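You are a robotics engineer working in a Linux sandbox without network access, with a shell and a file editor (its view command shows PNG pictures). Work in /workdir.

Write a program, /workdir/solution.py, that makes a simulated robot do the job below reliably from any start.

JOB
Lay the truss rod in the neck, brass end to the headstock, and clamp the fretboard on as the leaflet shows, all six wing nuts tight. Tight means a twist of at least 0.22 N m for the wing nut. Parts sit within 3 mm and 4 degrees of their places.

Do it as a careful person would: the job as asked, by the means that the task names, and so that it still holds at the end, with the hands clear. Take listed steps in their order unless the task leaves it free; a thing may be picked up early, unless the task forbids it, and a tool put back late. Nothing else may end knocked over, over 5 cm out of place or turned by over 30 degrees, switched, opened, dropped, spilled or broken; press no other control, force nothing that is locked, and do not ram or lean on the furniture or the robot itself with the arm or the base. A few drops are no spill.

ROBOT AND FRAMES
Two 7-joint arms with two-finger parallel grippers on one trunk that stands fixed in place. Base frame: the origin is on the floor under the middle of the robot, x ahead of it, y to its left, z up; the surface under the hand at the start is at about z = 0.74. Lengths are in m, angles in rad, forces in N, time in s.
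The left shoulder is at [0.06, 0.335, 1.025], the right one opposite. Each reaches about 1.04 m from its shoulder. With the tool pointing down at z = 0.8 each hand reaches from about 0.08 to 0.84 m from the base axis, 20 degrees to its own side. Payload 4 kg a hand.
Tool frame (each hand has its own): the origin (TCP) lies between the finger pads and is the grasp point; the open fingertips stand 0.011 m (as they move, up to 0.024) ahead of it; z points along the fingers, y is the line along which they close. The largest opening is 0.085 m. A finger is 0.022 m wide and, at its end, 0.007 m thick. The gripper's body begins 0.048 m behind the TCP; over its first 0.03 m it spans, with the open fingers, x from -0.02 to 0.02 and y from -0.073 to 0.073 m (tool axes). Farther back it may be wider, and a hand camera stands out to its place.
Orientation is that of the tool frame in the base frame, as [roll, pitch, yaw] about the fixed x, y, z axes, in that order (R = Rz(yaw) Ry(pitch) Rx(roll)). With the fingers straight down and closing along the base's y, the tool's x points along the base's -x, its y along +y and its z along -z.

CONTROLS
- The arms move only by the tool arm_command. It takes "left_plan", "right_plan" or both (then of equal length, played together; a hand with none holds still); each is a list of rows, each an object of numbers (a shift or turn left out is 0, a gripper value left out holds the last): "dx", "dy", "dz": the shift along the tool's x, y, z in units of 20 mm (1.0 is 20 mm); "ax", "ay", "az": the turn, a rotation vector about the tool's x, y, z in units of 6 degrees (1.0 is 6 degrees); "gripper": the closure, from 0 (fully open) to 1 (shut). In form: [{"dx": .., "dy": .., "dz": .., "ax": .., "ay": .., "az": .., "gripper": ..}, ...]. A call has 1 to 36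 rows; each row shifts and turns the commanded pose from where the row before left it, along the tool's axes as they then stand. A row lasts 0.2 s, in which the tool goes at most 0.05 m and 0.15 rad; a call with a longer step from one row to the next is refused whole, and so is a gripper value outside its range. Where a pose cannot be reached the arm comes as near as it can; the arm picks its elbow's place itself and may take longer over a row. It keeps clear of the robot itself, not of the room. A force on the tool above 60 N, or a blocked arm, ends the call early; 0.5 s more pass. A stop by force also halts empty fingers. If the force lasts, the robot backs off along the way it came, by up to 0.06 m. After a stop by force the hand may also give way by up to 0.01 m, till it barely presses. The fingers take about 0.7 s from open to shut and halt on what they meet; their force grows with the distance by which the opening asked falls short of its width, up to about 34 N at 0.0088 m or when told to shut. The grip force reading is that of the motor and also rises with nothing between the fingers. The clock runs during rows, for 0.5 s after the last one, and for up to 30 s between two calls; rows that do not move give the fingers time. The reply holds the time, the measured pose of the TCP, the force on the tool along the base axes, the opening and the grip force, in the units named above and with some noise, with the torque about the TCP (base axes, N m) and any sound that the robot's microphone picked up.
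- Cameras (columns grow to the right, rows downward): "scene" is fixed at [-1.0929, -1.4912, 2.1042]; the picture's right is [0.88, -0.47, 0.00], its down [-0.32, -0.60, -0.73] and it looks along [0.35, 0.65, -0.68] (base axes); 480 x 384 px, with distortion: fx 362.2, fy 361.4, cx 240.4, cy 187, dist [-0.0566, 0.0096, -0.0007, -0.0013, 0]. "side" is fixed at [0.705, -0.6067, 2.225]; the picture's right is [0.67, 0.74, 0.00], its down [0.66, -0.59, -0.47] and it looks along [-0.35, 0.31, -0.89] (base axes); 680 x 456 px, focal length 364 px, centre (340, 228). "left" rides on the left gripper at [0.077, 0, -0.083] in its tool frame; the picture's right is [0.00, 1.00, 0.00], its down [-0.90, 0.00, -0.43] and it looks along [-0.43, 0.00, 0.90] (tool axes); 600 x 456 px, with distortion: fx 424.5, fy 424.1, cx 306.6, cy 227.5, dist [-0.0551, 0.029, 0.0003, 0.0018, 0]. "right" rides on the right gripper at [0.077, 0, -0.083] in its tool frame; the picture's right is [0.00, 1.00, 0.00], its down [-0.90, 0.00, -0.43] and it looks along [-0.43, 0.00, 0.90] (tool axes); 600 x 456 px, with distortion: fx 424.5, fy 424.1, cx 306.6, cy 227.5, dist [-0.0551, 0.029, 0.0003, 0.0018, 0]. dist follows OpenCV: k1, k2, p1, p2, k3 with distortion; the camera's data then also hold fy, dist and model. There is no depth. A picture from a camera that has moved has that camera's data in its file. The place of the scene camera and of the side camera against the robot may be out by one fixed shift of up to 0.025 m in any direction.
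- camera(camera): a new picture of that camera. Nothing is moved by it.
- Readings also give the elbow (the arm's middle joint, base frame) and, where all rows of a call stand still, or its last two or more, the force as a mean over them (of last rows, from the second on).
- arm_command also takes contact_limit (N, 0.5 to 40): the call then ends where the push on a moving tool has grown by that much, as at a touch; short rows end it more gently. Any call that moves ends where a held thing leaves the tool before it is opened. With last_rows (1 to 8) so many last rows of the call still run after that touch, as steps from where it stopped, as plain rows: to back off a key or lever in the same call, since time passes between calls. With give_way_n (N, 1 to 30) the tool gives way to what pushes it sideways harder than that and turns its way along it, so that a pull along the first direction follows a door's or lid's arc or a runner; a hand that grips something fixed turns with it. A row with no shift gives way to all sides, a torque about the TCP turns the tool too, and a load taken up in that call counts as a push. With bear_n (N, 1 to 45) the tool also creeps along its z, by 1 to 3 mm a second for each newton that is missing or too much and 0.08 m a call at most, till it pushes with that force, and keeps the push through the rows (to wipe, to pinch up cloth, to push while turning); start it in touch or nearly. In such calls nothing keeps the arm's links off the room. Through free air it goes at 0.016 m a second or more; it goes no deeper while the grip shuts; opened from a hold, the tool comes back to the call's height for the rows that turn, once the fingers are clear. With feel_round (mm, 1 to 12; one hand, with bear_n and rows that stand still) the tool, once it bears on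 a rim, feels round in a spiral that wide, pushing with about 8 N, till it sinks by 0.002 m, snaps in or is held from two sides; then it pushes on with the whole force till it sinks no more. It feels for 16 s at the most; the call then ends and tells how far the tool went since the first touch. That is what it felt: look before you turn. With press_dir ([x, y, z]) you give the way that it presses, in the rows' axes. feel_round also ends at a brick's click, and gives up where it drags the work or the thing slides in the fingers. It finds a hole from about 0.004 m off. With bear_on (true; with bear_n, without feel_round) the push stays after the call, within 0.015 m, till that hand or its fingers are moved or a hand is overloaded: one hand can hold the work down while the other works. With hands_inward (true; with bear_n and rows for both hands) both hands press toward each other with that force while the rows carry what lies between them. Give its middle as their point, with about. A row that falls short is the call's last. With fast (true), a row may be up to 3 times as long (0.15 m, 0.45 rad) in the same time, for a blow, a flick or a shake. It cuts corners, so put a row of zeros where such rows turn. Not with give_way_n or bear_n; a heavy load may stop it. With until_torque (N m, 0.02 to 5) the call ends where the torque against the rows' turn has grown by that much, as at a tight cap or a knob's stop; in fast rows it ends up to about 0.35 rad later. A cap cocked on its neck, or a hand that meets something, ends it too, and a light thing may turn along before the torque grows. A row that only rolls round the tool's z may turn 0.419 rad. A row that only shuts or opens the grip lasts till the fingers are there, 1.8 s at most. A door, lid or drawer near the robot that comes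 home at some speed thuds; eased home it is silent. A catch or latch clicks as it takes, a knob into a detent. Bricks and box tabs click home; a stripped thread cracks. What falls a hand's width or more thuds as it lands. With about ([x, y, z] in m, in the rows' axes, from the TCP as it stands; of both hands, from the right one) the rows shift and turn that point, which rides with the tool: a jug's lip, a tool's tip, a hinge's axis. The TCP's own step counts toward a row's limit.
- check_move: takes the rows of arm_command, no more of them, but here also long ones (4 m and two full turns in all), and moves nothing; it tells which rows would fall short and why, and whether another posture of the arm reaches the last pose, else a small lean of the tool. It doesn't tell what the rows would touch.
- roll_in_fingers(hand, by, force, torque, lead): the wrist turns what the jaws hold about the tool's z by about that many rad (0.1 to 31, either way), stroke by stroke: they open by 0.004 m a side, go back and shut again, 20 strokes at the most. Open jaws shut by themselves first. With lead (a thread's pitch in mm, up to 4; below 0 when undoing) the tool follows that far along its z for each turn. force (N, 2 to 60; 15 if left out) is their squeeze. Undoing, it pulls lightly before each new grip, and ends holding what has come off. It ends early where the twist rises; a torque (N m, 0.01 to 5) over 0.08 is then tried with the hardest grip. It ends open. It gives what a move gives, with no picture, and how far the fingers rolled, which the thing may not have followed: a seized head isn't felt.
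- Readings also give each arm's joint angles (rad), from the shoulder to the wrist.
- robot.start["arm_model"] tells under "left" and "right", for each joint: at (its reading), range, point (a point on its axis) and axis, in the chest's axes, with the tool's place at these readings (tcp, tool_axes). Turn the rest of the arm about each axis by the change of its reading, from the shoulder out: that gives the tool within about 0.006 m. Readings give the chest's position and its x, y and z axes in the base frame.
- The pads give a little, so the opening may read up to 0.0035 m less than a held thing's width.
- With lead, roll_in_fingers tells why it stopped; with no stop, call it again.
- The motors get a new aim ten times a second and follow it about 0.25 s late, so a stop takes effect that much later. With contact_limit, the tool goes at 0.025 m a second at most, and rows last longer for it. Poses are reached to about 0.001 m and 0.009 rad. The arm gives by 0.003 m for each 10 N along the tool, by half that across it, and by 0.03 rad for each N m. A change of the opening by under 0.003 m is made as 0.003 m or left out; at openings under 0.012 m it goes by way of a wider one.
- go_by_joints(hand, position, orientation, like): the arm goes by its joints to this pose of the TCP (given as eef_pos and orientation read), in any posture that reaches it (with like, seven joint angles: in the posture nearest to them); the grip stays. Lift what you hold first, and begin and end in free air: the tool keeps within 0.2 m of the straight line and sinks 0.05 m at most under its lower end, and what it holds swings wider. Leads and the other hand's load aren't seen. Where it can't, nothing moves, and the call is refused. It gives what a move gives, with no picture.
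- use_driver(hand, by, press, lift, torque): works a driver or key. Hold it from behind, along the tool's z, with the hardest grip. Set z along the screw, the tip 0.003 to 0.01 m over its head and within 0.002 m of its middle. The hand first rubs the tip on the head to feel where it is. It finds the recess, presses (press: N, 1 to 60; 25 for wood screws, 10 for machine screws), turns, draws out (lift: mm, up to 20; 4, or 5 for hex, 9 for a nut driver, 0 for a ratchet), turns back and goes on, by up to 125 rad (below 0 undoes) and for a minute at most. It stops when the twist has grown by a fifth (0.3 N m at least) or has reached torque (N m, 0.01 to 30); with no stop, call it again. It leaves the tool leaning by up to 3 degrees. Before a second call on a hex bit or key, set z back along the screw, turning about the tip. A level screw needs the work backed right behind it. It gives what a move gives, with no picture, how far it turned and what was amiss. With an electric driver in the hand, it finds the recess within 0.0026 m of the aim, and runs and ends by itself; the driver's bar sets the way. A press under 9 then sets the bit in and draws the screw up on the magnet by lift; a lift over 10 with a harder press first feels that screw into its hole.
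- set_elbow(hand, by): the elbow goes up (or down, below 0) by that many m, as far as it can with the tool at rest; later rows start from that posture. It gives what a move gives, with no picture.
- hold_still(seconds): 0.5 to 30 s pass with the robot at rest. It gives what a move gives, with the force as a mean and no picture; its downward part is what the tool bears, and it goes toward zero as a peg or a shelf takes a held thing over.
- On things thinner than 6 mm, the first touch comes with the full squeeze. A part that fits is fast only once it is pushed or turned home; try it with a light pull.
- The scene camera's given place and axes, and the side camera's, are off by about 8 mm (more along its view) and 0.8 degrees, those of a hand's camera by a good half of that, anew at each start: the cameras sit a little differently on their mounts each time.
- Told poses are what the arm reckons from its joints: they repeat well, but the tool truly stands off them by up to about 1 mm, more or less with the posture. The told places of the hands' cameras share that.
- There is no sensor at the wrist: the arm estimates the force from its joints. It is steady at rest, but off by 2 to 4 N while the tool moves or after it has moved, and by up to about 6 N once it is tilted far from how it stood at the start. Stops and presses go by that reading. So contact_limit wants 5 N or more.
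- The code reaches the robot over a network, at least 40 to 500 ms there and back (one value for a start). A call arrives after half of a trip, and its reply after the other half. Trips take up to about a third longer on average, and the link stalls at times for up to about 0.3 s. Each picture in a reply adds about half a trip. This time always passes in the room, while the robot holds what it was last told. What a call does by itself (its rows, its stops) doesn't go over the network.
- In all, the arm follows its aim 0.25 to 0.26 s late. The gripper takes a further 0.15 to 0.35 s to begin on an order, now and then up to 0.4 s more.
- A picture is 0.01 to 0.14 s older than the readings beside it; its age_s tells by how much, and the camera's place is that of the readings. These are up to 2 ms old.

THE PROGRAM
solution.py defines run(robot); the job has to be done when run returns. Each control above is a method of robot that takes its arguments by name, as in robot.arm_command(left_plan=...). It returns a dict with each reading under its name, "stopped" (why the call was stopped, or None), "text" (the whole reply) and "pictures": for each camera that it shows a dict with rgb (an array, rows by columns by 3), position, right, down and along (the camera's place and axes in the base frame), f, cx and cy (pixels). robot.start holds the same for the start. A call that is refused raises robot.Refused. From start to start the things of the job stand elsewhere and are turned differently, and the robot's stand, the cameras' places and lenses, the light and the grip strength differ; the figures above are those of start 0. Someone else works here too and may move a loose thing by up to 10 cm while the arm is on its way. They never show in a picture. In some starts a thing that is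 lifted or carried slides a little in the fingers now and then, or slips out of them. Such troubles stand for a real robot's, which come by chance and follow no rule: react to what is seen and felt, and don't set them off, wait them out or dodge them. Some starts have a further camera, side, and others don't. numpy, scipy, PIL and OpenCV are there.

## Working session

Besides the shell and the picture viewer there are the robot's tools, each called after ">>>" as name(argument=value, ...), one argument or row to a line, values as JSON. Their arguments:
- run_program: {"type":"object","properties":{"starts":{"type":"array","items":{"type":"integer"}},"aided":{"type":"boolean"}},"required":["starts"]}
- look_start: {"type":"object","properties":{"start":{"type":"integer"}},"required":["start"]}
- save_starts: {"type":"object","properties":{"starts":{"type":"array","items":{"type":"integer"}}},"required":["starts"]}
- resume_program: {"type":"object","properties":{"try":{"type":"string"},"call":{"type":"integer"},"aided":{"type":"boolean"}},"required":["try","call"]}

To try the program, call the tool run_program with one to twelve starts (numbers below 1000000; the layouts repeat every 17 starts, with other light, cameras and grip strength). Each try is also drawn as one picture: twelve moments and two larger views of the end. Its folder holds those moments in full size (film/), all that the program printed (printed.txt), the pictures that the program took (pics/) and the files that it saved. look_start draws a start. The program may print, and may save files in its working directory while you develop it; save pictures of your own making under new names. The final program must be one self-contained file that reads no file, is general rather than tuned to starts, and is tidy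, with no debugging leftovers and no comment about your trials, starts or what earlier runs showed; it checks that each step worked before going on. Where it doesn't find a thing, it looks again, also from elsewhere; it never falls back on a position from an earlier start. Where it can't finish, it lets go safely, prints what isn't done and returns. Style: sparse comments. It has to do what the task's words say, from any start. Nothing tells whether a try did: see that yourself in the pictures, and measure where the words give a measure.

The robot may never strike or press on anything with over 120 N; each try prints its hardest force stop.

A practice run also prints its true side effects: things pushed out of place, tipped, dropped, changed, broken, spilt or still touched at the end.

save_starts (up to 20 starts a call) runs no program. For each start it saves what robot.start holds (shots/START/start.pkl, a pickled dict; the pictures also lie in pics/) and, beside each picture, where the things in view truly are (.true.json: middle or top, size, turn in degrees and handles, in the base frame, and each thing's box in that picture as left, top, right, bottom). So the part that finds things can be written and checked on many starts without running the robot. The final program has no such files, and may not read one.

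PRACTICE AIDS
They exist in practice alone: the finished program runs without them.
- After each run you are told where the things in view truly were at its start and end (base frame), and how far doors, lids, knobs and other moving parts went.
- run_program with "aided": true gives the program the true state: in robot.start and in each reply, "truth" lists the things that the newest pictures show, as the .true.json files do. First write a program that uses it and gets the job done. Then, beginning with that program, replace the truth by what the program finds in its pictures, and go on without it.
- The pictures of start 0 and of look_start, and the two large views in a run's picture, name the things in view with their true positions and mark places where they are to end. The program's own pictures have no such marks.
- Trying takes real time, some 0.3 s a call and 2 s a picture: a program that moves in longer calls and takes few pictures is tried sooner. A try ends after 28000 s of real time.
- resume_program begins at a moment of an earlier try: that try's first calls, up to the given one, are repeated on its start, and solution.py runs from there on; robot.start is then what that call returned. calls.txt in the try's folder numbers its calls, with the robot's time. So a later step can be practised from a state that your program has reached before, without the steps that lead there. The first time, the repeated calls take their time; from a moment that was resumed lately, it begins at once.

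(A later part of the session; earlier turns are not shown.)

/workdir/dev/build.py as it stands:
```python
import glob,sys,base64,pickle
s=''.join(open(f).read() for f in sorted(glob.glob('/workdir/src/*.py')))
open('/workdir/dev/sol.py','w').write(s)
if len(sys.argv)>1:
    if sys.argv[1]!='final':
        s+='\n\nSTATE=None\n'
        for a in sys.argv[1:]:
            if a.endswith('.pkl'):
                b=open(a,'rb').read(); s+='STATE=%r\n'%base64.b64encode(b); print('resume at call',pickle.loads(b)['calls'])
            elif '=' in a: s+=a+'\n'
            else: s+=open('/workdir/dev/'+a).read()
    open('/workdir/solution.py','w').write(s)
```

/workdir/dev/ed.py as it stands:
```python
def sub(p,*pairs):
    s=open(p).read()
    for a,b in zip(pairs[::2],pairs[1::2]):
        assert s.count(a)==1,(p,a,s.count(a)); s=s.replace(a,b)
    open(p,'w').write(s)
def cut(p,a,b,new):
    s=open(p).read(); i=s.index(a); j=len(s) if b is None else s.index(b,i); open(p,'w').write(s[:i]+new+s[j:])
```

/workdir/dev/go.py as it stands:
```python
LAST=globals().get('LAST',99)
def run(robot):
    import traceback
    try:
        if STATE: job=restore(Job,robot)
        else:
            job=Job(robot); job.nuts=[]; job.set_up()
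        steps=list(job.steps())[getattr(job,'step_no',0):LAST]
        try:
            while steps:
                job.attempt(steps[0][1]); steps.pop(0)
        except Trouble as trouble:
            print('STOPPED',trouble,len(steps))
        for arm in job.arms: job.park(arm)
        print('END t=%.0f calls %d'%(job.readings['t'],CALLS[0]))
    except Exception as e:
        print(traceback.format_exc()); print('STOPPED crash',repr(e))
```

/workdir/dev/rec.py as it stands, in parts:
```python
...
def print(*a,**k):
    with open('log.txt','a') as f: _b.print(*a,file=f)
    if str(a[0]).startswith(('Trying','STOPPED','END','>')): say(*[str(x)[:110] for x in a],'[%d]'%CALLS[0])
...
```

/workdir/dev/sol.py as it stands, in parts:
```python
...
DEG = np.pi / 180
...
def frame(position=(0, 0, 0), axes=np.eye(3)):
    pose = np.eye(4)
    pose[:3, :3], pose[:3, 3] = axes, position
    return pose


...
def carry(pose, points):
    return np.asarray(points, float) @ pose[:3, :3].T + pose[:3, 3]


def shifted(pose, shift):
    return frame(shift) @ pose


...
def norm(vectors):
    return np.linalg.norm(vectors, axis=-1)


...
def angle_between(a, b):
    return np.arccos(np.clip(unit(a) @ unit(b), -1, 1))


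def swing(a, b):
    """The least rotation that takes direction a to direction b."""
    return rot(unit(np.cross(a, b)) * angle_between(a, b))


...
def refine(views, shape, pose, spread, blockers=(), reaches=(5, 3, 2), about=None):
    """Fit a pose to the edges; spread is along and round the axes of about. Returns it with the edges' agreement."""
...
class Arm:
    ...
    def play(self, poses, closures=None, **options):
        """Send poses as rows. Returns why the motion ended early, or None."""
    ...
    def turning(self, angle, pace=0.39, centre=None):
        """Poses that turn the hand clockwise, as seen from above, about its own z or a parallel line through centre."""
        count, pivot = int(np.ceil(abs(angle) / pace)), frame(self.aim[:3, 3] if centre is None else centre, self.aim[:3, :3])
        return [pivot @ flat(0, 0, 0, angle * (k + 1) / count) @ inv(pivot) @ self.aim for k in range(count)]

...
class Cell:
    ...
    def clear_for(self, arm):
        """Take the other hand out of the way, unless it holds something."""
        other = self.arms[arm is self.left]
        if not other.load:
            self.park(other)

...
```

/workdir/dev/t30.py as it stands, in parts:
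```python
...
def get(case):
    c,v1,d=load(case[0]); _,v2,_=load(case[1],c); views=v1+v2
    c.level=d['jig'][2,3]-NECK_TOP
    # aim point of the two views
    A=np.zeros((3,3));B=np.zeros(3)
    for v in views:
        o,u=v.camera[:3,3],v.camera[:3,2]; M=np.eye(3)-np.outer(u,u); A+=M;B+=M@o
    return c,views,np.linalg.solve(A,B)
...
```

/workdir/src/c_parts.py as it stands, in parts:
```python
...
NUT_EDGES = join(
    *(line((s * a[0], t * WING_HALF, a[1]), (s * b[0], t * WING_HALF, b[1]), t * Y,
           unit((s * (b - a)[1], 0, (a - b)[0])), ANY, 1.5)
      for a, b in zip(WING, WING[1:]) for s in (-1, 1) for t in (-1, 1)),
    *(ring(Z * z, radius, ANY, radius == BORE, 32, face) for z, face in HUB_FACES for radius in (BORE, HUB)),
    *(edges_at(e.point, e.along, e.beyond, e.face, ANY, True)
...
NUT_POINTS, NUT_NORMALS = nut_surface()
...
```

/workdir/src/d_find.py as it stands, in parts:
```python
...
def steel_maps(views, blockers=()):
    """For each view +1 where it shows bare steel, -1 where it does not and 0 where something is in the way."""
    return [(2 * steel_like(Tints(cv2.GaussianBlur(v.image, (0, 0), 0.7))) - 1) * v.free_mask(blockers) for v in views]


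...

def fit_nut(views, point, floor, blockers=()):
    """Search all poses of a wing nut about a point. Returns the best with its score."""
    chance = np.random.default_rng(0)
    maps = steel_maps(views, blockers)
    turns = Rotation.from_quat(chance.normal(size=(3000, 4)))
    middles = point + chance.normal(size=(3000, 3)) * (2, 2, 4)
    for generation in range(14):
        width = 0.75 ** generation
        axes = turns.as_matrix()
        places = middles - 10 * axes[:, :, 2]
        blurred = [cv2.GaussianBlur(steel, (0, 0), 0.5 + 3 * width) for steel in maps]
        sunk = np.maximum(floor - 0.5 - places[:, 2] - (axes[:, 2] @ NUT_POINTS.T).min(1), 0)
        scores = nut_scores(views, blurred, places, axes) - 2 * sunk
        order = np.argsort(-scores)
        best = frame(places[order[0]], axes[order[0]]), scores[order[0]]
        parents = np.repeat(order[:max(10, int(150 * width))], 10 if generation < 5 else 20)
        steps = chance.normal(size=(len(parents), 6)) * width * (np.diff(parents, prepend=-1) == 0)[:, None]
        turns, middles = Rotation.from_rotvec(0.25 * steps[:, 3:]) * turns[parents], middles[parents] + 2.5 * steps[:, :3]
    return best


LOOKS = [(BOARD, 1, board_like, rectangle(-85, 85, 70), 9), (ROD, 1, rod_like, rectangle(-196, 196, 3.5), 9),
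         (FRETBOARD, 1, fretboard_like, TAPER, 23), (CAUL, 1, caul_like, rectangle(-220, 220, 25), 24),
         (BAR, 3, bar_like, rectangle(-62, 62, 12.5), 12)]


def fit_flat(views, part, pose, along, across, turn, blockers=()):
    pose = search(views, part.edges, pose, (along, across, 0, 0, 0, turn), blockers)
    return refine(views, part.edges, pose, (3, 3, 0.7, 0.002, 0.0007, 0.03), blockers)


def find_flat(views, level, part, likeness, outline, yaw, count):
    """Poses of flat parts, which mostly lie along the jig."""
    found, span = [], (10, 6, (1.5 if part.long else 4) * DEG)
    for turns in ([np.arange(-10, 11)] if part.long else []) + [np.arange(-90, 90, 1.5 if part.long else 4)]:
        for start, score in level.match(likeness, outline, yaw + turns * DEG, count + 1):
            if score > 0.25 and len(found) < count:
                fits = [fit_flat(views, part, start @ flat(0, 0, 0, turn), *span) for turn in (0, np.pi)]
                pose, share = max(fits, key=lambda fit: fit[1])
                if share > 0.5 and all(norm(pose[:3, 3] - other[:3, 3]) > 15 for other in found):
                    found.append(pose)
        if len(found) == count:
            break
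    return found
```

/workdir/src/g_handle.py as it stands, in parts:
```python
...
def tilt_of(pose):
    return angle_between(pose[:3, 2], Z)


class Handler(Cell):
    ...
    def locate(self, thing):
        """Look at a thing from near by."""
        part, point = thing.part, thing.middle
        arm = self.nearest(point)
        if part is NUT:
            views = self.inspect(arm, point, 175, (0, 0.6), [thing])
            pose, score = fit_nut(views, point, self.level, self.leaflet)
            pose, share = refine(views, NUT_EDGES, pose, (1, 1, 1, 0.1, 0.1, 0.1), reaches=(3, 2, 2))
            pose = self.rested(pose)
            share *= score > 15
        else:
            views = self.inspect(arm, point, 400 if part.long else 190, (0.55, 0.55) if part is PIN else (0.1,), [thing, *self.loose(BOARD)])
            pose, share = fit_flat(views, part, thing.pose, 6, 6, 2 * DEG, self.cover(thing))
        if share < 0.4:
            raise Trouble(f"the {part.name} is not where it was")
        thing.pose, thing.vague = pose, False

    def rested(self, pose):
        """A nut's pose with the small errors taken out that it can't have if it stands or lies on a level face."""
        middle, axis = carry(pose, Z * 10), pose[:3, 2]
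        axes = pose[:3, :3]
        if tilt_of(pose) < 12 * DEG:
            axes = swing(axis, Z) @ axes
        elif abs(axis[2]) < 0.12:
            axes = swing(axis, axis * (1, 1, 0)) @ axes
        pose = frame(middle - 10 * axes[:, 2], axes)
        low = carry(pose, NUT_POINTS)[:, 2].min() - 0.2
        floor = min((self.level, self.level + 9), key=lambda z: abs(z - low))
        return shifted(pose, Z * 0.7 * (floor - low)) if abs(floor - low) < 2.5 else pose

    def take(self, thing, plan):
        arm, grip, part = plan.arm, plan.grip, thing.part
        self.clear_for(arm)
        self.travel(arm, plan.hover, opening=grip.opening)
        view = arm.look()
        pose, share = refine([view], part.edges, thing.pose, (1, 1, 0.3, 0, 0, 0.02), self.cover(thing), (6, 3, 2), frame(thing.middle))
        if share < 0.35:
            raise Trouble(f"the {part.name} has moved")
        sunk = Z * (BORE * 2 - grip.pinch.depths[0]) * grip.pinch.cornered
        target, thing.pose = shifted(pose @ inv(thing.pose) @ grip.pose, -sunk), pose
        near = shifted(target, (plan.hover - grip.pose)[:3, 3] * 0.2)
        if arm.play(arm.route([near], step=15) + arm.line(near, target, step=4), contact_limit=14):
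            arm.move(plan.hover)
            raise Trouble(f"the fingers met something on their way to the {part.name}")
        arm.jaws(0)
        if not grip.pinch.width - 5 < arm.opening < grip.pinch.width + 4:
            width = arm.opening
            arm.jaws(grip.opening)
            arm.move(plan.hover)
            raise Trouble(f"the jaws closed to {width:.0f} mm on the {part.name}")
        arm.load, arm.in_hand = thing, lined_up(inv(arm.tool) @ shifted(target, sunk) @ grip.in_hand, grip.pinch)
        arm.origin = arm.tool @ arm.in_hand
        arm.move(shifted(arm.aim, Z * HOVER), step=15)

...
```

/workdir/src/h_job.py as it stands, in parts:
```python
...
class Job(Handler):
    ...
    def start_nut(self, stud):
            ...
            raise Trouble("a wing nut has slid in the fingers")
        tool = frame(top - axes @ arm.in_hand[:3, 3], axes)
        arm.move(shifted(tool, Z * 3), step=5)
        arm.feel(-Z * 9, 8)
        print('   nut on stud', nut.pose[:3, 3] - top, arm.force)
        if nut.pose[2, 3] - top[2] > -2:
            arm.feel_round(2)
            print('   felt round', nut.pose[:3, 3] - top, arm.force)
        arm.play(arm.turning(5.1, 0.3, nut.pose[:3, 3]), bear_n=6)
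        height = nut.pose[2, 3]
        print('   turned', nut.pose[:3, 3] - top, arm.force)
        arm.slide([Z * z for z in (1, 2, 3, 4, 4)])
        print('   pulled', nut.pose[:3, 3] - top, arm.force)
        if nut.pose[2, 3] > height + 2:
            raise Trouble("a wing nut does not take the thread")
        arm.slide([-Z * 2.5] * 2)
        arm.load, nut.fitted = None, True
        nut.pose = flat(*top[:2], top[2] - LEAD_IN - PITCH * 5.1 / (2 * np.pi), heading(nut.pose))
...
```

```bash
cd /workdir && python3 - <<'E'
import sys; sys.path.insert(0,'dev')
from ed import *
sub('src/d_find.py','''def fit_nut(views, point, floor, blockers=()):
    """Search all poses of a wing nut about a point. Returns the best with its score."""
    chance = np.random.default_rng(0)
    maps = steel_maps(views, blockers)
    turns = Rotation.from_quat(chance.normal(size=(3000, 4)))
''','''def search_nut(views, point, floor, blockers, chance):
    """Search all poses of a wing nut about a point, the stable ones most closely. Returns the best with its score."""
    maps = steel_maps(views, blockers)
    stable = np.array([(0, 0), (0, 90), (-20, 90), (20, 90), (0, 120)])[chance.integers(5, size=2000)]
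    angles = np.r_[np.c_[stable, chance.uniform(0, 360, 2000)], chance.uniform(0, 360, (1000, 3))]
    turns = Rotation.from_euler("zxz", angles, degrees=True)
''','''    return best


LOOKS''','''    return best


def rested(pose, floor, within):
    """A nut's pose with the errors taken out that it can't have if it stands or lies on the bench or the board."""
    axes, axis = pose[:3, :3], pose[:3, 2]
    for target in (Z, axis * (1, 1, 0)):
        if angle_between(axis, target) < within:
            axes = swing(axis, target) @ axes
    pose = frame(carry(pose, Z * 12) - 12 * axes[:, 2], axes)
    drop = min(floor + np.array([0.2, 9.2]) - carry(pose, NUT_POINTS)[:, 2].min(), key=abs)
    return shifted(pose, Z * 0.7 * drop) if abs(drop) < 3 else pose


def fit_nut(views, point, floor, blockers=()):
    """The pose of a wing nut near a point, and the agreement of its edges."""
    fits, chance = [(frame(point), 0.0)], np.random.default_rng(0)
    for _ in range(3):
        pose, score = search_nut(views, point, floor, blockers, chance)
        for start in (pose, rested(pose, floor, 25 * DEG)) if score > 15 else ():
            fits.append(refine(views, NUT_EDGES, start, (1, 1, 1, 0.1, 0.1, 0.1), reaches=(4, 3, 2)))
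        pose, share = max(fits, key=lambda fit: fit[1])
        if share > 0.72:
            break
    return rested(pose, floor, 8 * DEG), share


LOOKS''')
sub('src/g_handle.py','''            pose, score = fit_nut(views, point, self.level, self.leaflet)
            pose, share = refine(views, NUT_EDGES, pose, (1, 1, 1, 0.1, 0.1, 0.1), reaches=(3, 2, 2))
            pose = self.rested(pose)
            share *= score > 15
''','''            pose, share = fit_nut(views, point, self.level, self.leaflet)
''')
cut('src/g_handle.py','    def rested(self','    def take(self','')
sub('src/h_job.py','''        arm.play(arm.turning(5.1, 0.3, nut.pose[:3, 3]), bear_n=6)
''','''        self.clear_for(arm)
        if arm.play(arm.turning(5.1, 0.3, nut.pose[:3, 3]), bear_n=6):
            print('   START TURN STOPPED')
''')
E
python3 dev/build.py; cat > dev/t31.py <<'E'
from t30 import *
def one(case):
    c,views,point=get(case)
    if norm(point-case[2])>30: return None
    out=[]
    for k in range(2):
        p,s=fit_nut(views,point+np.random.default_rng(k).normal(size=3)*(3,3,0),c.level)
        out.append((round(tilt_of(p)/DEG),round(float(s),2),round(float(carry(p,NUT_POINTS)[:,2].min()-c.level),1)))
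    return case[0][5:],out
if __name__=='__main__':
    for n,out in [r for r in Pool(2).map(one,cases) if r]:
        if any(min(abs(o[0]-x) for x in (0,90))>1 or o[1]<.68 or min(abs(o[2]),abs(o[2]-9))>.8 for o in out): print(n,out)
E
time python3 dev/t31.py
```

```text
026_start5/v0225.pkl [(20, 0.58, 0.7), (0, 0.84, 0.4)]
029_start3/v0283.pkl [(119, 0.84, 0.7), (119, 0.84, 0.7)]
029_start3/v0318.pkl [(120, 0.76, 0.4), (120, 0.76, 0.4)]
real	0m55.034s
user	1m43.392s
sys	0m5.259s
```

```bash
cd /workdir && python3 dev/build.py rec.py go.py
```

```text
(no output)
```

>>> run_program(
  starts=[18,19,20,21,22,23,24,25,26,27,28,29],
)

```text
start 18: the program ran to its end; ended at 675 s after 260 calls; force stops 0; side effects: none; picture: runs/037_start18/film.png
truly, at the start (base frame, m): blue truss rod middle [0.75, 0.329, 0.745], turned -89.0 degrees; slotted rosewood fretboard middle [0.679, 0.37, 0.76], turned -89.0 degrees; long maple caul middle [0.682, -0.139, 0.752], turned -91.0 degrees; brass locating pin middle [0.58, -0.224, 0.766], turned -86.0 degrees; brass locating pin middle [0.584, -0.28, 0.766], turned -86.0 degrees; red clamp bar middle [0.757, 0.01, 0.746], turned 0.0 degrees; red clamp bar middle [0.773, -0.173, 0.746], turned 179.0 degrees; red clamp bar middle [0.781, -0.378, 0.746], turned 164.0 degrees; wing nut middle [0.587, -0.412, 0.748], turned -131.0 degrees; wing nut middle [0.387, -0.269, 0.748], turned 166.0 degrees; wing nut middle [0.38, -0.386, 0.748], turned -76.0 degrees; wing nut middle [0.516, -0.24, 0.757], turned 133.0 degrees; wing nut middle [0.747, -0.063, 0.75], turned 80.0 degrees; wing nut middle [0.919, -0.142, 0.748], turned -78.0 degrees; wing nut board middle [0.534, -0.256, 0.75], turned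 -86.0 degrees; neck clamping jig middle [0.557, 0.19, 0.79], turned -90.0 degrees
truly, at the end (base frame, m): blue truss rod middle [0.557, 0.114, 0.783], turned -90.0 degrees; slotted rosewood fretboard middle [0.557, 0.105, 0.791], turned -90.0 degrees; long maple caul middle [0.557, 0.105, 0.806], turned -90.0 degrees; red clamp bar middle [0.557, 0.255, 0.824], turned 90.0 degrees; red clamp bar middle [0.557, -0.045, 0.824], turned 90.0 degrees; red clamp bar middle [0.558, 0.105, 0.824], turned 90.0 degrees; wing nut middle [0.587, -0.412, 0.748], turned -131.0 degrees; wing nut middle [0.387, -0.269, 0.748], turned 166.0 degrees; wing nut middle [0.38, -0.386, 0.748], turned -76.0 degrees; wing nut middle [0.4, -0.071, 0.748], turned -168.0 degrees; short tone bar middle [0.432, -0.608, 0.747], turned 2.0 degrees; long tone bar middle [0.442, -0.652, 0.747], turned -1.0 degrees; red-marked cross brace middle [0.497, -0.698, 0.747], turned 0.0 degrees; black speed knob middle [0.429, 0.811, 0.747], turned -90.0 degrees; knurled thumb bolt middle [0.617, 0.775, 0.762], turned -90.0 degrees; black speed knob middle [0.367, 0.823, 0.747], turned -90.0 degrees
Trying again: the clamp bar can't be taken where it lies. [180]
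Trying again: the clamp bar can't be taken where it lies. [211]
STOPPED crash ZeroDivisionError('division by zero') [260]

start 19: the program ran to its end; ended at 800 s after 318 calls; force stops 0; side effects: fb nut3 is still touched; picture: runs/037_start19/film.png
truly, at the start (base frame, m): blue truss rod middle [0.767, 0.288, 0.745], turned -88.0 degrees; slotted rosewood fretboard middle [0.69, 0.287, 0.76], turned -95.0 degrees; long maple caul middle [0.674, -0.21, 0.752], turned -92.0 degrees; brass locating pin middle [0.6, -0.292, 0.766], turned -90.0 degrees; brass locating pin middle [0.6, -0.348, 0.766], turned -90.0 degrees; red clamp bar middle [0.748, -0.031, 0.746], turned 7.0 degrees; red clamp bar middle [0.9, -0.296, 0.746], turned -169.0 degrees; red clamp bar middle [0.817, -0.347, 0.746], turned -26.0 degrees; wing nut middle [0.502, -0.462, 0.748], turned 50.0 degrees; wing nut middle [0.416, -0.381, 0.748], turned 71.0 degrees; wing nut middle [0.753, -0.461, 0.748], turned 152.0 degrees; wing nut middle [0.743, -0.194, 0.748], turned 116.0 degrees; wing nut middle [0.666, -0.502, 0.748], turned -155.0 degrees; neck clamping jig middle [0.557, 0.14, 0.79], turned -90.0 degrees; wing nut board middle [0.552, -0.32, 0.75], turned -90.0 degrees; short brace middle [0.567, -0.614, 0.745], turned 0.0 degrees
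truly, at the end (base frame, m): blue truss rod middle [0.557, 0.064, 0.783], turned -90.0 degrees; slotted rosewood fretboard middle [0.557, 0.055, 0.791], turned -90.0 degrees; long maple caul middle [0.557, 0.055, 0.806], turned -90.0 degrees; red clamp bar middle [0.558, -0.095, 0.825], turned 90.0 degrees; red clamp bar middle [0.558, 0.205, 0.824], turned -91.0 degrees; red clamp bar middle [0.558, 0.055, 0.824], turned -90.0 degrees; wing nut middle [0.502, -0.462, 0.748], turned 50.0 degrees; wing nut middle [0.416, -0.381, 0.748], turned 71.0 degrees; wing nut middle [0.753, -0.461, 0.748], turned 152.0 degrees; wing nut middle [0.523, -0.035, 0.88], turned 132.0 degrees; wing nut middle [0.51, -0.095, 0.84], turned -86.0 degrees; wing nut middle [0.666, -0.502, 0.748], turned -155.0 degrees; neck clamping jig middle [0.557, 0.14, 0.79], turned -90.0 degrees; wing nut board middle [0.552, -0.32, 0.75], turned -90.0 degrees; leaflet middle [0.891, 0.055, 0.873], turned -90.0 degrees; fretboard rest middle [0.69, 0.287, 0.748], turned -95.0 degrees
Trying again: the left hand was stopped on its way: the arm fell short. [315]
STOPPED the right hand was stopped on its way: the arm fell short 20 [317]
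STOPPED crash Trouble('the left hand was stopped on its way: stopped in row 9 (left hand): the arm was blocked (hand on the  [318]

start 20: the program ran to its end; ended at 401 s after 176 calls; force stops 0; side effects: none; picture: runs/037_start20/film.png
truly, at the start (base frame, m): blue truss rod middle [0.753, 0.327, 0.745], turned -90.0 degrees; slotted rosewood fretboard middle [0.679, 0.334, 0.76], turned -88.0 degrees; long maple caul middle [0.667, -0.153, 0.752], turned -91.0 degrees; brass locating pin middle [0.563, -0.274, 0.766], turned -82.0 degrees; brass locating pin middle [0.571, -0.329, 0.766], turned -82.0 degrees; red clamp bar middle [0.756, 0.029, 0.746], turned 0.0 degrees; red clamp bar middle [0.727, -0.183, 0.746], turned -4.0 degrees; red clamp bar middle [0.818, -0.298, 0.746], turned 138.0 degrees; wing nut middle [0.389, -0.119, 0.748], turned -82.0 degrees; wing nut middle [0.501, -0.237, 0.757], turned -87.0 degrees; wing nut middle [0.38, -0.385, 0.748], turned 40.0 degrees; wing nut middle [0.837, -0.185, 0.748], turned -112.0 degrees; wing nut middle [0.514, -0.364, 0.757], turned 114.0 degrees; wing nut middle [0.787, -0.19, 0.748], turned 105.0 degrees; wing nut board middle [0.52, -0.308, 0.75], turned -82.0 degrees; short brace middle [0.567, -0.564, 0.745], turned 0.0 degrees
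truly, at the end (base frame, m): blue truss rod middle [0.557, 0.114, 0.783], turned -90.0 degrees; slotted rosewood fretboard middle [0.557, 0.104, 0.791], turned -90.0 degrees; long maple caul middle [0.667, -0.153, 0.752], turned -91.0 degrees; brass locating pin middle [0.569, 0.3, 0.792], turned -62.0 degrees; red clamp bar middle [0.756, 0.029, 0.746], turned 0.0 degrees; red clamp bar middle [0.727, -0.183, 0.746], turned -4.0 degrees; red clamp bar middle [0.818, -0.298, 0.746], turned 138.0 degrees; wing nut middle [0.38, -0.385, 0.748], turned 40.0 degrees; wing nut middle [0.837, -0.185, 0.748], turned -112.0 degrees; wing nut middle [0.513, -0.362, 0.757], turned 114.0 degrees; wing nut middle [0.787, -0.19, 0.748], turned 105.0 degrees; short tone bar middle [0.432, -0.608, 0.747], turned 2.0 degrees; long tone bar middle [0.442, -0.652, 0.747], turned -1.0 degrees; short brace middle [0.567, -0.564, 0.745], turned 0.0 degrees; red-marked cross brace middle [0.497, -0.698, 0.747], turned 0.0 degrees; short brace middle [0.587, -0.608, 0.745], turned 3.0 degrees
Trying again: the left hand was stopped on its way: stopped in row 5 (left hand): the held thing left the tool [43]
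Trying again: no loose caul is to be seen. [146]
Trying again: no loose caul is to be seen. [155]
Trying again: no loose caul is to be seen. [165]
STOPPED no loose caul is to be seen 26 [175]
END t=401 calls 176 [176]

start 21: the program ran to its end; ended at 760 s after 316 calls; force stops 0; side effects: fb nut4 is still touched; picture: runs/037_start21/film.png
truly, at the start (base frame, m): blue truss rod middle [0.746, 0.335, 0.745], turned -92.0 degrees; slotted rosewood fretboard middle [0.679, 0.375, 0.76], turned -91.0 degrees; long maple caul middle [0.674, -0.137, 0.752], turned -89.0 degrees; brass locating pin middle [0.6, -0.242, 0.766], turned -90.0 degrees; brass locating pin middle [0.6, -0.298, 0.766], turned -90.0 degrees; red clamp bar middle [0.757, 0.033, 0.746], turned -178.0 degrees; red clamp bar middle [0.892, -0.2, 0.746], turned -130.0 degrees; red clamp bar middle [0.889, -0.343, 0.746], turned -117.0 degrees; wing nut middle [0.598, -0.445, 0.748], turned -92.0 degrees; wing nut middle [0.532, -0.235, 0.757], turned 3.0 degrees; wing nut middle [0.398, -0.244, 0.748], turned -75.0 degrees; wing nut middle [0.464, -0.416, 0.748], turned 0.0 degrees; wing nut middle [0.738, -0.12, 0.748], turned 106.0 degrees; wing nut middle [0.759, -0.193, 0.748], turned 56.0 degrees; neck clamping jig middle [0.557, 0.19, 0.79], turned -90.0 degrees; wing nut board middle [0.552, -0.27, 0.75], turned -90.0 degrees
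truly, at the end (base frame, m): blue truss rod middle [0.557, 0.114, 0.783], turned -90.0 degrees; slotted rosewood fretboard middle [0.557, 0.105, 0.791], turned -90.0 degrees; long maple caul middle [0.558, 0.104, 0.806], turned -90.0 degrees; red clamp bar middle [0.558, -0.045, 0.825], turned -90.0 degrees; red clamp bar middle [0.556, 0.105, 0.824], turned -90.0 degrees; red clamp bar middle [0.558, 0.255, 0.824], turned -90.0 degrees; wing nut middle [0.598, -0.445, 0.748], turned -92.0 degrees; wing nut middle [0.398, -0.244, 0.748], turned -75.0 degrees; wing nut middle [0.464, -0.416, 0.748], turned 0.0 degrees; wing nut middle [0.431, -0.56, 0.976], turned -30.0 degrees; short tone bar middle [0.432, -0.608, 0.747], turned 2.0 degrees; long tone bar middle [0.442, -0.652, 0.747], turned -1.0 degrees; red-marked cross brace middle [0.497, -0.698, 0.747], turned 0.0 degrees; black speed knob middle [0.429, 0.811, 0.747], turned -90.0 degrees; knurled thumb bolt middle [0.617, 0.775, 0.762], turned -90.0 degrees; black speed knob middle [0.367, 0.823, 0.747], turned -90.0 degrees
Trying again: the left hand was stopped on its way: the arm fell short. [312]
STOPPED the right hand was stopped on its way: the arm fell short 20 [314]
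END t=760 calls 316 [316]

start 22: the program ran to its end; ended at 2065 s after 714 calls; force stops 0; side effects: none; picture: runs/037_start22/film.png
truly, at the start (base frame, m): blue truss rod middle [0.772, 0.327, 0.745], turned -90.0 degrees; slotted rosewood fretboard middle [0.685, 0.388, 0.76], turned -90.0 degrees; long maple caul middle [0.684, -0.15, 0.752], turned -90.0 degrees; brass locating pin middle [0.591, -0.225, 0.766], turned -89.0 degrees; brass locating pin middle [0.592, -0.281, 0.766], turned -89.0 degrees; red clamp bar middle [0.741, 0.006, 0.746], turned -3.0 degrees; red clamp bar middle [0.813, -0.14, 0.746], turned 91.0 degrees; red clamp bar middle [0.888, -0.305, 0.746], turned 143.0 degrees; wing nut middle [0.396, -0.246, 0.748], turned -1.0 degrees; wing nut middle [0.387, -0.072, 0.748], turned 78.0 degrees; wing nut middle [0.764, -0.22, 0.748], turned -138.0 degrees; wing nut middle [0.569, -0.417, 0.748], turned -123.0 degrees; wing nut middle [0.75, -0.298, 0.748], turned -122.0 degrees; neck clamping jig middle [0.557, 0.19, 0.79], turned -90.0 degrees; wing nut board middle [0.544, -0.254, 0.75], turned -89.0 degrees; fretboard rest middle [0.685, 0.388, 0.748], turned -90.0 degrees
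truly, at the end (base frame, m): blue truss rod middle [0.557, 0.114, 0.783], turned -90.0 degrees; slotted rosewood fretboard middle [0.558, 0.105, 0.791], turned -90.0 degrees; long maple caul middle [0.557, 0.104, 0.806], turned -90.0 degrees; brass locating pin middle [0.569, 0.3, 0.792], turned -43.0 degrees; red clamp bar middle [0.557, 0.105, 0.824], turned 91.0 degrees; red clamp bar middle [0.557, -0.045, 0.824], turned 90.0 degrees; red clamp bar middle [0.556, 0.255, 0.824], turned 91.0 degrees; wing nut middle [0.604, 0.105, 0.84], turned 125.0 degrees; wing nut middle [0.604, 0.255, 0.84], turned 139.0 degrees; wing nut middle [0.51, 0.255, 0.84], turned 52.0 degrees; short tone bar middle [0.432, -0.608, 0.747], turned 2.0 degrees; long tone bar middle [0.442, -0.652, 0.747], turned -1.0 degrees; red-marked cross brace middle [0.497, -0.698, 0.747], turned 0.0 degrees; fretboard rest middle [0.685, 0.388, 0.748], turned -90.0 degrees; hardware board middle [0.562, 0.835, 0.75], turned -90.0 degrees; wing nut board middle [0.544, -0.254, 0.75], turned -90.0 degrees
Trying again: the clamp bar can't be taken where it lies. [167]
Trying again: the right hand was stopped on its way: stopped in row 3 (right hand): the held thing left the to [257]
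END t=2065 calls 714 [714]

start 23: the program ran to its end; ended at 1875 s after 711 calls; force stops 0; side effects: none; picture: runs/037_start23/film.png
truly, at the start (base frame, m): blue truss rod middle [0.76, 0.308, 0.745], turned -93.0 degrees; slotted rosewood fretboard middle [0.683, 0.377, 0.76], turned -87.0 degrees; long maple caul middle [0.67, -0.136, 0.752], turned -90.0 degrees; brass locating pin middle [0.596, -0.236, 0.766], turned -88.0 degrees; brass locating pin middle [0.599, -0.292, 0.766], turned -88.0 degrees; red clamp bar middle [0.754, 0.013, 0.746], turned 8.0 degrees; red clamp bar middle [0.738, -0.172, 0.746], turned -6.0 degrees; red clamp bar middle [0.839, -0.245, 0.746], turned -168.0 degrees; wing nut middle [0.388, -0.08, 0.748], turned -91.0 degrees; wing nut middle [0.776, -0.285, 0.748], turned 43.0 degrees; wing nut middle [0.568, -0.398, 0.748], turned 3.0 degrees; wing nut middle [0.498, -0.395, 0.748], turned 9.0 degrees; wing nut middle [0.355, -0.154, 0.748], turned 99.0 degrees; wing nut middle [0.345, -0.22, 0.748], turned 32.0 degrees; neck clamping jig middle [0.557, 0.19, 0.79], turned -90.0 degrees; wing nut board middle [0.549, -0.266, 0.75], turned -88.0 degrees
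truly, at the end (base frame, m): blue truss rod middle [0.558, 0.115, 0.783], turned -90.0 degrees; slotted rosewood fretboard middle [0.557, 0.106, 0.791], turned -90.0 degrees; long maple caul middle [0.558, 0.106, 0.806], turned -90.0 degrees; brass locating pin middle [0.569, 0.301, 0.792], turned -50.0 degrees; red clamp bar middle [0.558, 0.106, 0.824], turned 90.0 degrees; red clamp bar middle [0.558, -0.044, 0.824], turned -90.0 degrees; red clamp bar middle [0.557, 0.255, 0.824], turned -90.0 degrees; wing nut middle [0.604, 0.256, 0.84], turned -40.0 degrees; wing nut middle [0.51, 0.256, 0.84], turned -159.0 degrees; short tone bar middle [0.432, -0.608, 0.747], turned 2.0 degrees; long tone bar middle [0.442, -0.652, 0.747], turned -1.0 degrees; red-marked cross brace middle [0.497, -0.698, 0.747], turned 0.0 degrees; black speed knob middle [0.429, 0.811, 0.747], turned -90.0 degrees; black speed knob middle [0.367, 0.823, 0.747], turned -90.0 degrees; hardware board middle [0.562, 0.835, 0.75], turned -90.0 degrees; fretboard rest middle [0.683, 0.377, 0.748], turned -87.0 degrees
Trying again: the clamp bar can't be taken where it lies. [158]
Trying again: a wing nut has slid in the fingers. [571]
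END t=1875 calls 711 [711]

start 24: the program ran to its end; ended at 1046 s after 366 calls; force stops 0; side effects: fb nut4 is still touched; picture: runs/037_start24/film.png
truly, at the start (base frame, m): blue truss rod middle [0.74, 0.205, 0.745], turned -91.0 degrees; slotted rosewood fretboard middle [0.681, 0.29, 0.76], turned -90.0 degrees; long maple caul middle [0.686, -0.235, 0.752], turned -88.0 degrees; brass locating pin middle [0.6, -0.342, 0.766], turned -90.0 degrees; brass locating pin middle [0.6, -0.398, 0.766], turned -90.0 degrees; red clamp bar middle [0.754, -0.118, 0.746], turned -3.0 degrees; red clamp bar middle [0.839, -0.243, 0.746], turned -89.0 degrees; red clamp bar middle [0.503, -0.522, 0.746], turned -88.0 degrees; wing nut middle [0.309, -0.333, 0.748], turned 27.0 degrees; wing nut middle [0.399, -0.083, 0.748], turned 151.0 degrees; wing nut middle [0.674, -0.524, 0.748], turned -59.0 degrees; wing nut middle [0.783, -0.369, 0.748], turned 70.0 degrees; wing nut middle [0.791, -0.303, 0.748], turned 160.0 degrees; wing nut middle [0.91, -0.29, 0.748], turned -156.0 degrees; wing nut board middle [0.552, -0.37, 0.75], turned -90.0 degrees; neck clamping jig middle [0.557, 0.09, 0.79], turned -90.0 degrees
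truly, at the end (base frame, m): blue truss rod middle [0.557, 0.014, 0.783], turned -90.0 degrees; slotted rosewood fretboard middle [0.557, 0.005, 0.791], turned -90.0 degrees; long maple caul middle [0.558, 0.006, 0.806], turned -90.0 degrees; red clamp bar middle [0.556, -0.145, 0.825], turned -90.0 degrees; red clamp bar middle [0.558, 0.005, 0.824], turned -90.0 degrees; red clamp bar middle [0.557, 0.155, 0.824], turned -90.0 degrees; wing nut middle [0.309, -0.333, 0.748], turned 27.0 degrees; wing nut middle [0.51, -0.145, 0.84], turned -91.0 degrees; wing nut middle [0.674, -0.524, 0.748], turned -59.0 degrees; wing nut middle [0.783, -0.369, 0.748], turned 70.0 degrees; wing nut middle [0.431, -0.56, 0.975], turned 151.0 degrees; wing nut middle [0.91, -0.29, 0.748], turned -156.0 degrees; short tone bar middle [0.432, -0.708, 0.747], turned 2.0 degrees; short brace middle [0.567, -0.664, 0.745], turned 0.0 degrees; long tone bar middle [0.442, -0.752, 0.747], turned -1.0 degrees; short brace middle [0.587, -0.708, 0.745], turned 3.0 degrees
Trying again: the left hand was stopped on its way: stopped in row 14 (left hand): the held thing left the too [311]
Trying again: the left hand was stopped on its way: the arm fell short. [363]
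STOPPED the right hand has no free way 20 [364]
END t=1046 calls 366 [366]

start 25: the program ran to its end; ended at 600 s after 241 calls; force stops 0; side effects: none; picture: runs/037_start25/film.png
truly, at the start (base frame, m): blue truss rod middle [0.749, 0.447, 0.745], turned -92.0 degrees; slotted rosewood fretboard middle [0.678, 0.454, 0.76], turned -89.0 degrees; long maple caul middle [0.676, -0.084, 0.752], turned -87.0 degrees; brass locating pin middle [0.591, -0.127, 0.766], turned -88.0 degrees; brass locating pin middle [0.594, -0.183, 0.766], turned -88.0 degrees; red clamp bar middle [0.752, 0.148, 0.746], turned 8.0 degrees; red clamp bar middle [0.878, -0.162, 0.746], turned 103.0 degrees; red clamp bar middle [0.9, -0.239, 0.746], turned 103.0 degrees; wing nut middle [0.809, -0.071, 0.748], turned 148.0 degrees; wing nut middle [0.47, -0.25, 0.748], turned 13.0 degrees; wing nut middle [0.6, -0.3, 0.748], turned -133.0 degrees; wing nut middle [0.75, -0.222, 0.748], turned 65.0 degrees; wing nut board middle [0.545, -0.157, 0.75], turned -88.0 degrees; neck clamping jig middle [0.557, 0.29, 0.79], turned -90.0 degrees; fretboard rest middle [0.678, 0.454, 0.748], turned -89.0 degrees
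truly, at the end (base frame, m): blue truss rod middle [0.557, 0.214, 0.783], turned -90.0 degrees; slotted rosewood fretboard middle [0.557, 0.205, 0.791], turned -90.0 degrees; long maple caul middle [0.555, 0.206, 0.806], turned -90.0 degrees; red clamp bar middle [0.558, 0.055, 0.824], turned 90.0 degrees; red clamp bar middle [0.557, 0.206, 0.824], turned 90.0 degrees; red clamp bar middle [0.9, -0.239, 0.746], turned 103.0 degrees; wing nut middle [0.308, -0.003, 0.748], turned -99.0 degrees; wing nut middle [0.358, 0.126, 0.748], turned -31.0 degrees; wing nut middle [0.47, -0.25, 0.748], turned 13.0 degrees; long tone bar middle [0.442, -0.552, 0.747], turned -1.0 degrees; short tone bar middle [0.432, -0.508, 0.747], turned 2.0 degrees; red-marked cross brace middle [0.497, -0.598, 0.747], turned 0.0 degrees; short brace middle [0.587, -0.508, 0.745], turned 3.0 degrees; short brace middle [0.567, -0.464, 0.745], turned 0.0 degrees; short brace middle [0.607, -0.552, 0.745], turned -2.0 degrees; fretboard rest middle [0.678, 0.454, 0.748], turned -89.0 degrees
Trying again: the clamp bar can't be taken where it lies. [204]
Trying again: the clamp bar can't be taken where it lies. [216]
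Trying again: the clamp bar can't be taken where it lies. [228]
STOPPED the clamp bar can't be taken where it lies 23 [240]
END t=600 calls 241 [241]

start 26: the program ran to its end; ended at 1086 s after 431 calls; force stops 0; side effects: fb bar0 is still touched; picture: runs/037_start26/film.png
truly, at the start (base frame, m): blue truss rod middle [0.752, 0.134, 0.745], turned -88.0 degrees; slotted rosewood fretboard middle [0.683, 0.141, 0.76], turned -92.0 degrees; long maple caul middle [0.685, -0.334, 0.752], turned -90.0 degrees; brass locating pin middle [0.6, -0.442, 0.766], turned -90.0 degrees; brass locating pin middle [0.6, -0.498, 0.766], turned -90.0 degrees; red clamp bar middle [0.751, -0.197, 0.746], turned 1.0 degrees; red clamp bar middle [0.769, -0.392, 0.746], turned 9.0 degrees; red clamp bar middle [0.918, -0.472, 0.746], turned 164.0 degrees; wing nut middle [0.722, -0.615, 0.748], turned 27.0 degrees; wing nut middle [0.487, -0.375, 0.75], turned -177.0 degrees; wing nut middle [0.571, -0.481, 0.757], turned -62.0 degrees; wing nut middle [0.557, -0.596, 0.748], turned 17.0 degrees; wing nut middle [0.851, -0.572, 0.748], turned 87.0 degrees; wing nut middle [0.445, -0.602, 0.748], turned 69.0 degrees; wing nut board middle [0.552, -0.47, 0.75], turned -90.0 degrees; neck clamping jig middle [0.557, -0.01, 0.79], turned -90.0 degrees
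truly, at the end (base frame, m): blue truss rod middle [0.557, -0.086, 0.783], turned -90.0 degrees; slotted rosewood fretboard middle [0.557, -0.096, 0.791], turned -90.0 degrees; long maple caul middle [0.557, -0.096, 0.806], turned -90.0 degrees; red clamp bar middle [0.43, -0.562, 0.972], turned -119.0 degrees; red clamp bar middle [0.557, -0.095, 0.824], turned 90.0 degrees; red clamp bar middle [0.558, -0.245, 0.824], turned 91.0 degrees; wing nut middle [0.722, -0.615, 0.748], turned 27.0 degrees; wing nut middle [0.487, -0.375, 0.75], turned -177.0 degrees; wing nut middle [0.571, -0.481, 0.757], turned -62.0 degrees; wing nut middle [0.557, -0.596, 0.748], turned 17.0 degrees; wing nut middle [0.851, -0.572, 0.748], turned 87.0 degrees; wing nut middle [0.445, -0.602, 0.748], turned 69.0 degrees; black speed knob middle [0.429, 0.611, 0.747], turned -90.0 degrees; amber switch tip middle [0.542, 0.585, 0.758], turned -90.0 degrees; black speed knob middle [0.367, 0.623, 0.747], turned -90.0 degrees; knurled switch nut middle [0.542, 0.63, 0.76], turned -90.0 degrees
Trying again: the left hand was stopped on its way: the arm fell short. [191]
Trying again: the left hand was stopped on its way: the arm fell short. [216]
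Trying again: the left hand was stopped on its way: the arm fell short. [260]
Trying again: the left hand was stopped on its way: the arm fell short. [285]
Trying again: the left hand was stopped on its way: the arm fell short. [310]
Trying again: the left hand was stopped on its way: the arm fell short. [354]
Trying again: the left hand was stopped on its way: the arm fell short. [379]
Trying again: the left hand was stopped on its way: the arm fell short. [404]
STOPPED the left hand was stopped on its way: the arm fell short 23 [429]
END t=1086 calls 431 [431]

start 27: the program ran to its end; ended at 569 s after 259 calls; force stops 0; side effects: none; picture: runs/037_start27/film.png
truly, at the start (base frame, m): blue truss rod middle [0.761, 0.236, 0.745], turned -89.0 degrees; slotted rosewood fretboard middle [0.69, 0.275, 0.76], turned -86.0 degrees; long maple caul middle [0.668, -0.257, 0.752], turned -91.0 degrees; brass locating pin middle [0.582, -0.336, 0.766], turned -87.0 degrees; brass locating pin middle [0.584, -0.392, 0.766], turned -87.0 degrees; red clamp bar middle [0.754, -0.082, 0.746], turned -3.0 degrees; red clamp bar middle [0.919, -0.335, 0.746], turned -35.0 degrees; red clamp bar middle [0.548, -0.504, 0.746], turned 78.0 degrees; wing nut middle [0.409, -0.048, 0.748], turned -178.0 degrees; wing nut middle [0.797, -0.289, 0.748], turned -64.0 degrees; wing nut middle [0.738, -0.237, 0.748], turned 134.0 degrees; wing nut middle [0.734, -0.329, 0.748], turned -72.0 degrees; neck clamping jig middle [0.557, 0.09, 0.79], turned -90.0 degrees; wing nut board middle [0.535, -0.367, 0.75], turned -87.0 degrees; fretboard rest middle [0.69, 0.275, 0.748], turned -86.0 degrees
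truly, at the end (base frame, m): blue truss rod middle [0.557, 0.014, 0.783], turned -90.0 degrees; slotted rosewood fretboard middle [0.558, 0.005, 0.791], turned -90.0 degrees; long maple caul middle [0.558, 0.006, 0.806], turned -90.0 degrees; brass locating pin middle [0.569, 0.2, 0.792], turned -37.0 degrees; red clamp bar middle [0.557, -0.144, 0.824], turned -90.0 degrees; red clamp bar middle [0.558, 0.006, 0.824], turned -90.0 degrees; red clamp bar middle [0.558, 0.156, 0.824], turned 90.0 degrees; wing nut middle [0.409, -0.048, 0.748], turned -178.0 degrees; wing nut middle [0.327, -0.165, 0.748], turned 129.0 degrees; wing nut middle [0.363, -0.305, 0.748], turned 60.0 degrees; short tone bar middle [0.432, -0.708, 0.747], turned 2.0 degrees; black speed knob middle [0.429, 0.711, 0.747], turned -90.0 degrees; black speed knob middle [0.367, 0.723, 0.747], turned -90.0 degrees; knurled switch nut middle [0.542, 0.73, 0.76], turned -90.0 degrees; long tone bar middle [0.442, -0.752, 0.747], turned -1.0 degrees; knurled thumb bolt middle [0.617, 0.675, 0.762], turned -90.0 degrees
Trying again: the wing nut is not where it was. [137]
Trying again: the left hand was stopped on its way: the arm fell short. [228]
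Trying again: no loose clamp bar is to be seen. [238]
Trying again: no loose clamp bar is to be seen. [248]
STOPPED no loose clamp bar is to be seen 23 [258]
END t=569 calls 259 [259]

start 28: the program ran to its end; ended at 487 s after 198 calls; force stops 0; side effects: fb board is still touched; picture: runs/037_start28/film.png
truly, at the start (base frame, m): blue truss rod middle [0.758, 0.321, 0.745], turned -92.0 degrees; slotted rosewood fretboard middle [0.691, 0.347, 0.76], turned -87.0 degrees; long maple caul middle [0.68, -0.139, 0.752], turned -90.0 degrees; brass locating pin middle [0.579, -0.247, 0.766], turned -85.0 degrees; brass locating pin middle [0.584, -0.303, 0.766], turned -85.0 degrees; red clamp bar middle [0.751, 0.024, 0.746], turned -8.0 degrees; red clamp bar middle [0.747, -0.162, 0.746], turned -9.0 degrees; red clamp bar middle [0.745, -0.344, 0.746], turned -1.0 degrees; wing nut middle [0.906, -0.16, 0.748], turned -153.0 degrees; wing nut middle [0.486, -0.253, 0.757], turned -19.0 degrees; wing nut middle [0.377, -0.428, 0.748], turned 42.0 degrees; wing nut middle [0.656, -0.434, 0.748], turned 124.0 degrees; wing nut middle [0.908, -0.348, 0.748], turned -79.0 degrees; wing nut middle [0.592, -0.202, 0.757], turned 160.0 degrees; wing nut board middle [0.534, -0.28, 0.75], turned -85.0 degrees; neck clamping jig middle [0.557, 0.19, 0.79], turned -90.0 degrees
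truly, at the end (base frame, m): blue truss rod middle [0.557, 0.114, 0.783], turned -90.0 degrees; slotted rosewood fretboard middle [0.408, 0.549, 0.978], turned 28.0 degrees; long maple caul middle [0.68, -0.139, 0.752], turned -90.0 degrees; red clamp bar middle [0.751, 0.024, 0.746], turned -8.0 degrees; red clamp bar middle [0.747, -0.162, 0.746], turned -9.0 degrees; red clamp bar middle [0.745, -0.344, 0.746], turned -1.0 degrees; wing nut middle [0.906, -0.16, 0.748], turned -153.0 degrees; wing nut middle [0.489, -0.254, 0.757], turned -19.0 degrees; wing nut middle [0.377, -0.428, 0.748], turned 42.0 degrees; wing nut middle [0.656, -0.434, 0.748], turned 124.0 degrees; wing nut middle [0.908, -0.348, 0.748], turned -79.0 degrees; wing nut middle [0.595, -0.203, 0.757], turned 160.0 degrees; short tone bar middle [0.432, -0.608, 0.747], turned 2.0 degrees; long tone bar middle [0.442, -0.652, 0.747], turned -1.0 degrees; short brace middle [0.567, -0.564, 0.745], turned 0.0 degrees; red-marked cross brace middle [0.497, -0.698, 0.747], turned 0.0 degrees
Trying again: the right hand was stopped on its way: the arm fell short. [117]
Trying again: the right hand was stopped on its way: the arm fell short. [143]
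Trying again: the right hand was stopped on its way: the arm fell short. [169]
STOPPED the right hand was stopped on its way: the arm fell short 27 [195]
END t=487 calls 198 [198]

start 29: the program ran to its end; ended at 418 s after 172 calls; force stops 0; side effects: none; picture: runs/037_start29/film.png
truly, at the start (base frame, m): blue truss rod middle [0.765, 0.197, 0.745], turned -90.0 degrees; slotted rosewood fretboard middle [0.702, 0.203, 0.76], turned -87.0 degrees; long maple caul middle [0.68, -0.351, 0.752], turned -89.0 degrees; brass locating pin middle [0.594, -0.373, 0.766], turned -88.0 degrees; brass locating pin middle [0.596, -0.429, 0.766], turned -88.0 degrees; red clamp bar middle [0.741, -0.134, 0.746], turned 179.0 degrees; red clamp bar middle [0.896, -0.381, 0.746], turned -50.0 degrees; red clamp bar middle [0.749, -0.464, 0.746], turned 4.0 degrees; wing nut middle [0.294, -0.401, 0.748], turned -145.0 degrees; wing nut middle [0.422, -0.346, 0.748], turned 79.0 degrees; wing nut middle [0.902, -0.468, 0.748], turned 89.0 degrees; wing nut middle [0.554, -0.567, 0.748], turned -87.0 degrees; wing nut middle [0.344, -0.082, 0.748], turned -97.0 degrees; wing nut middle [0.757, -0.354, 0.748], turned 0.0 degrees; neck clamping jig middle [0.557, 0.04, 0.79], turned -90.0 degrees; wing nut board middle [0.547, -0.402, 0.75], turned -88.0 degrees
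truly, at the end (base frame, m): blue truss rod middle [0.557, -0.036, 0.783], turned -90.0 degrees; slotted rosewood fretboard middle [0.558, -0.046, 0.801], turned -90.0 degrees; long maple caul middle [0.68, -0.351, 0.752], turned -89.0 degrees; red clamp bar middle [0.741, -0.134, 0.746], turned 179.0 degrees; red clamp bar middle [0.896, -0.381, 0.746], turned -50.0 degrees; red clamp bar middle [0.749, -0.464, 0.746], turned 4.0 degrees; wing nut middle [0.294, -0.401, 0.748], turned -145.0 degrees; wing nut middle [0.422, -0.346, 0.748], turned 79.0 degrees; wing nut middle [0.902, -0.468, 0.748], turned 89.0 degrees; wing nut middle [0.554, -0.567, 0.748], turned -87.0 degrees; wing nut middle [0.344, -0.082, 0.748], turned -97.0 degrees; wing nut middle [0.757, -0.354, 0.748], turned 0.0 degrees; black speed knob middle [0.429, 0.661, 0.747], turned -90.0 degrees; black speed knob middle [0.367, 0.673, 0.747], turned -90.0 degrees; black speed knob middle [0.429, 0.723, 0.747], turned -90.0 degrees; black speed knob middle [0.367, 0.735, 0.747], turned -90.0 degrees
Trying again: the left hand was stopped on its way: stopped in row 5 (left hand): the held thing left the tool [114]
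Trying again: the fretboard does not lie in its place. [152]
Trying again: no loose fretboard is to be seen. [161]
STOPPED no loose fretboard is to be seen 27 [171]
END t=418 calls 172 [172]
```

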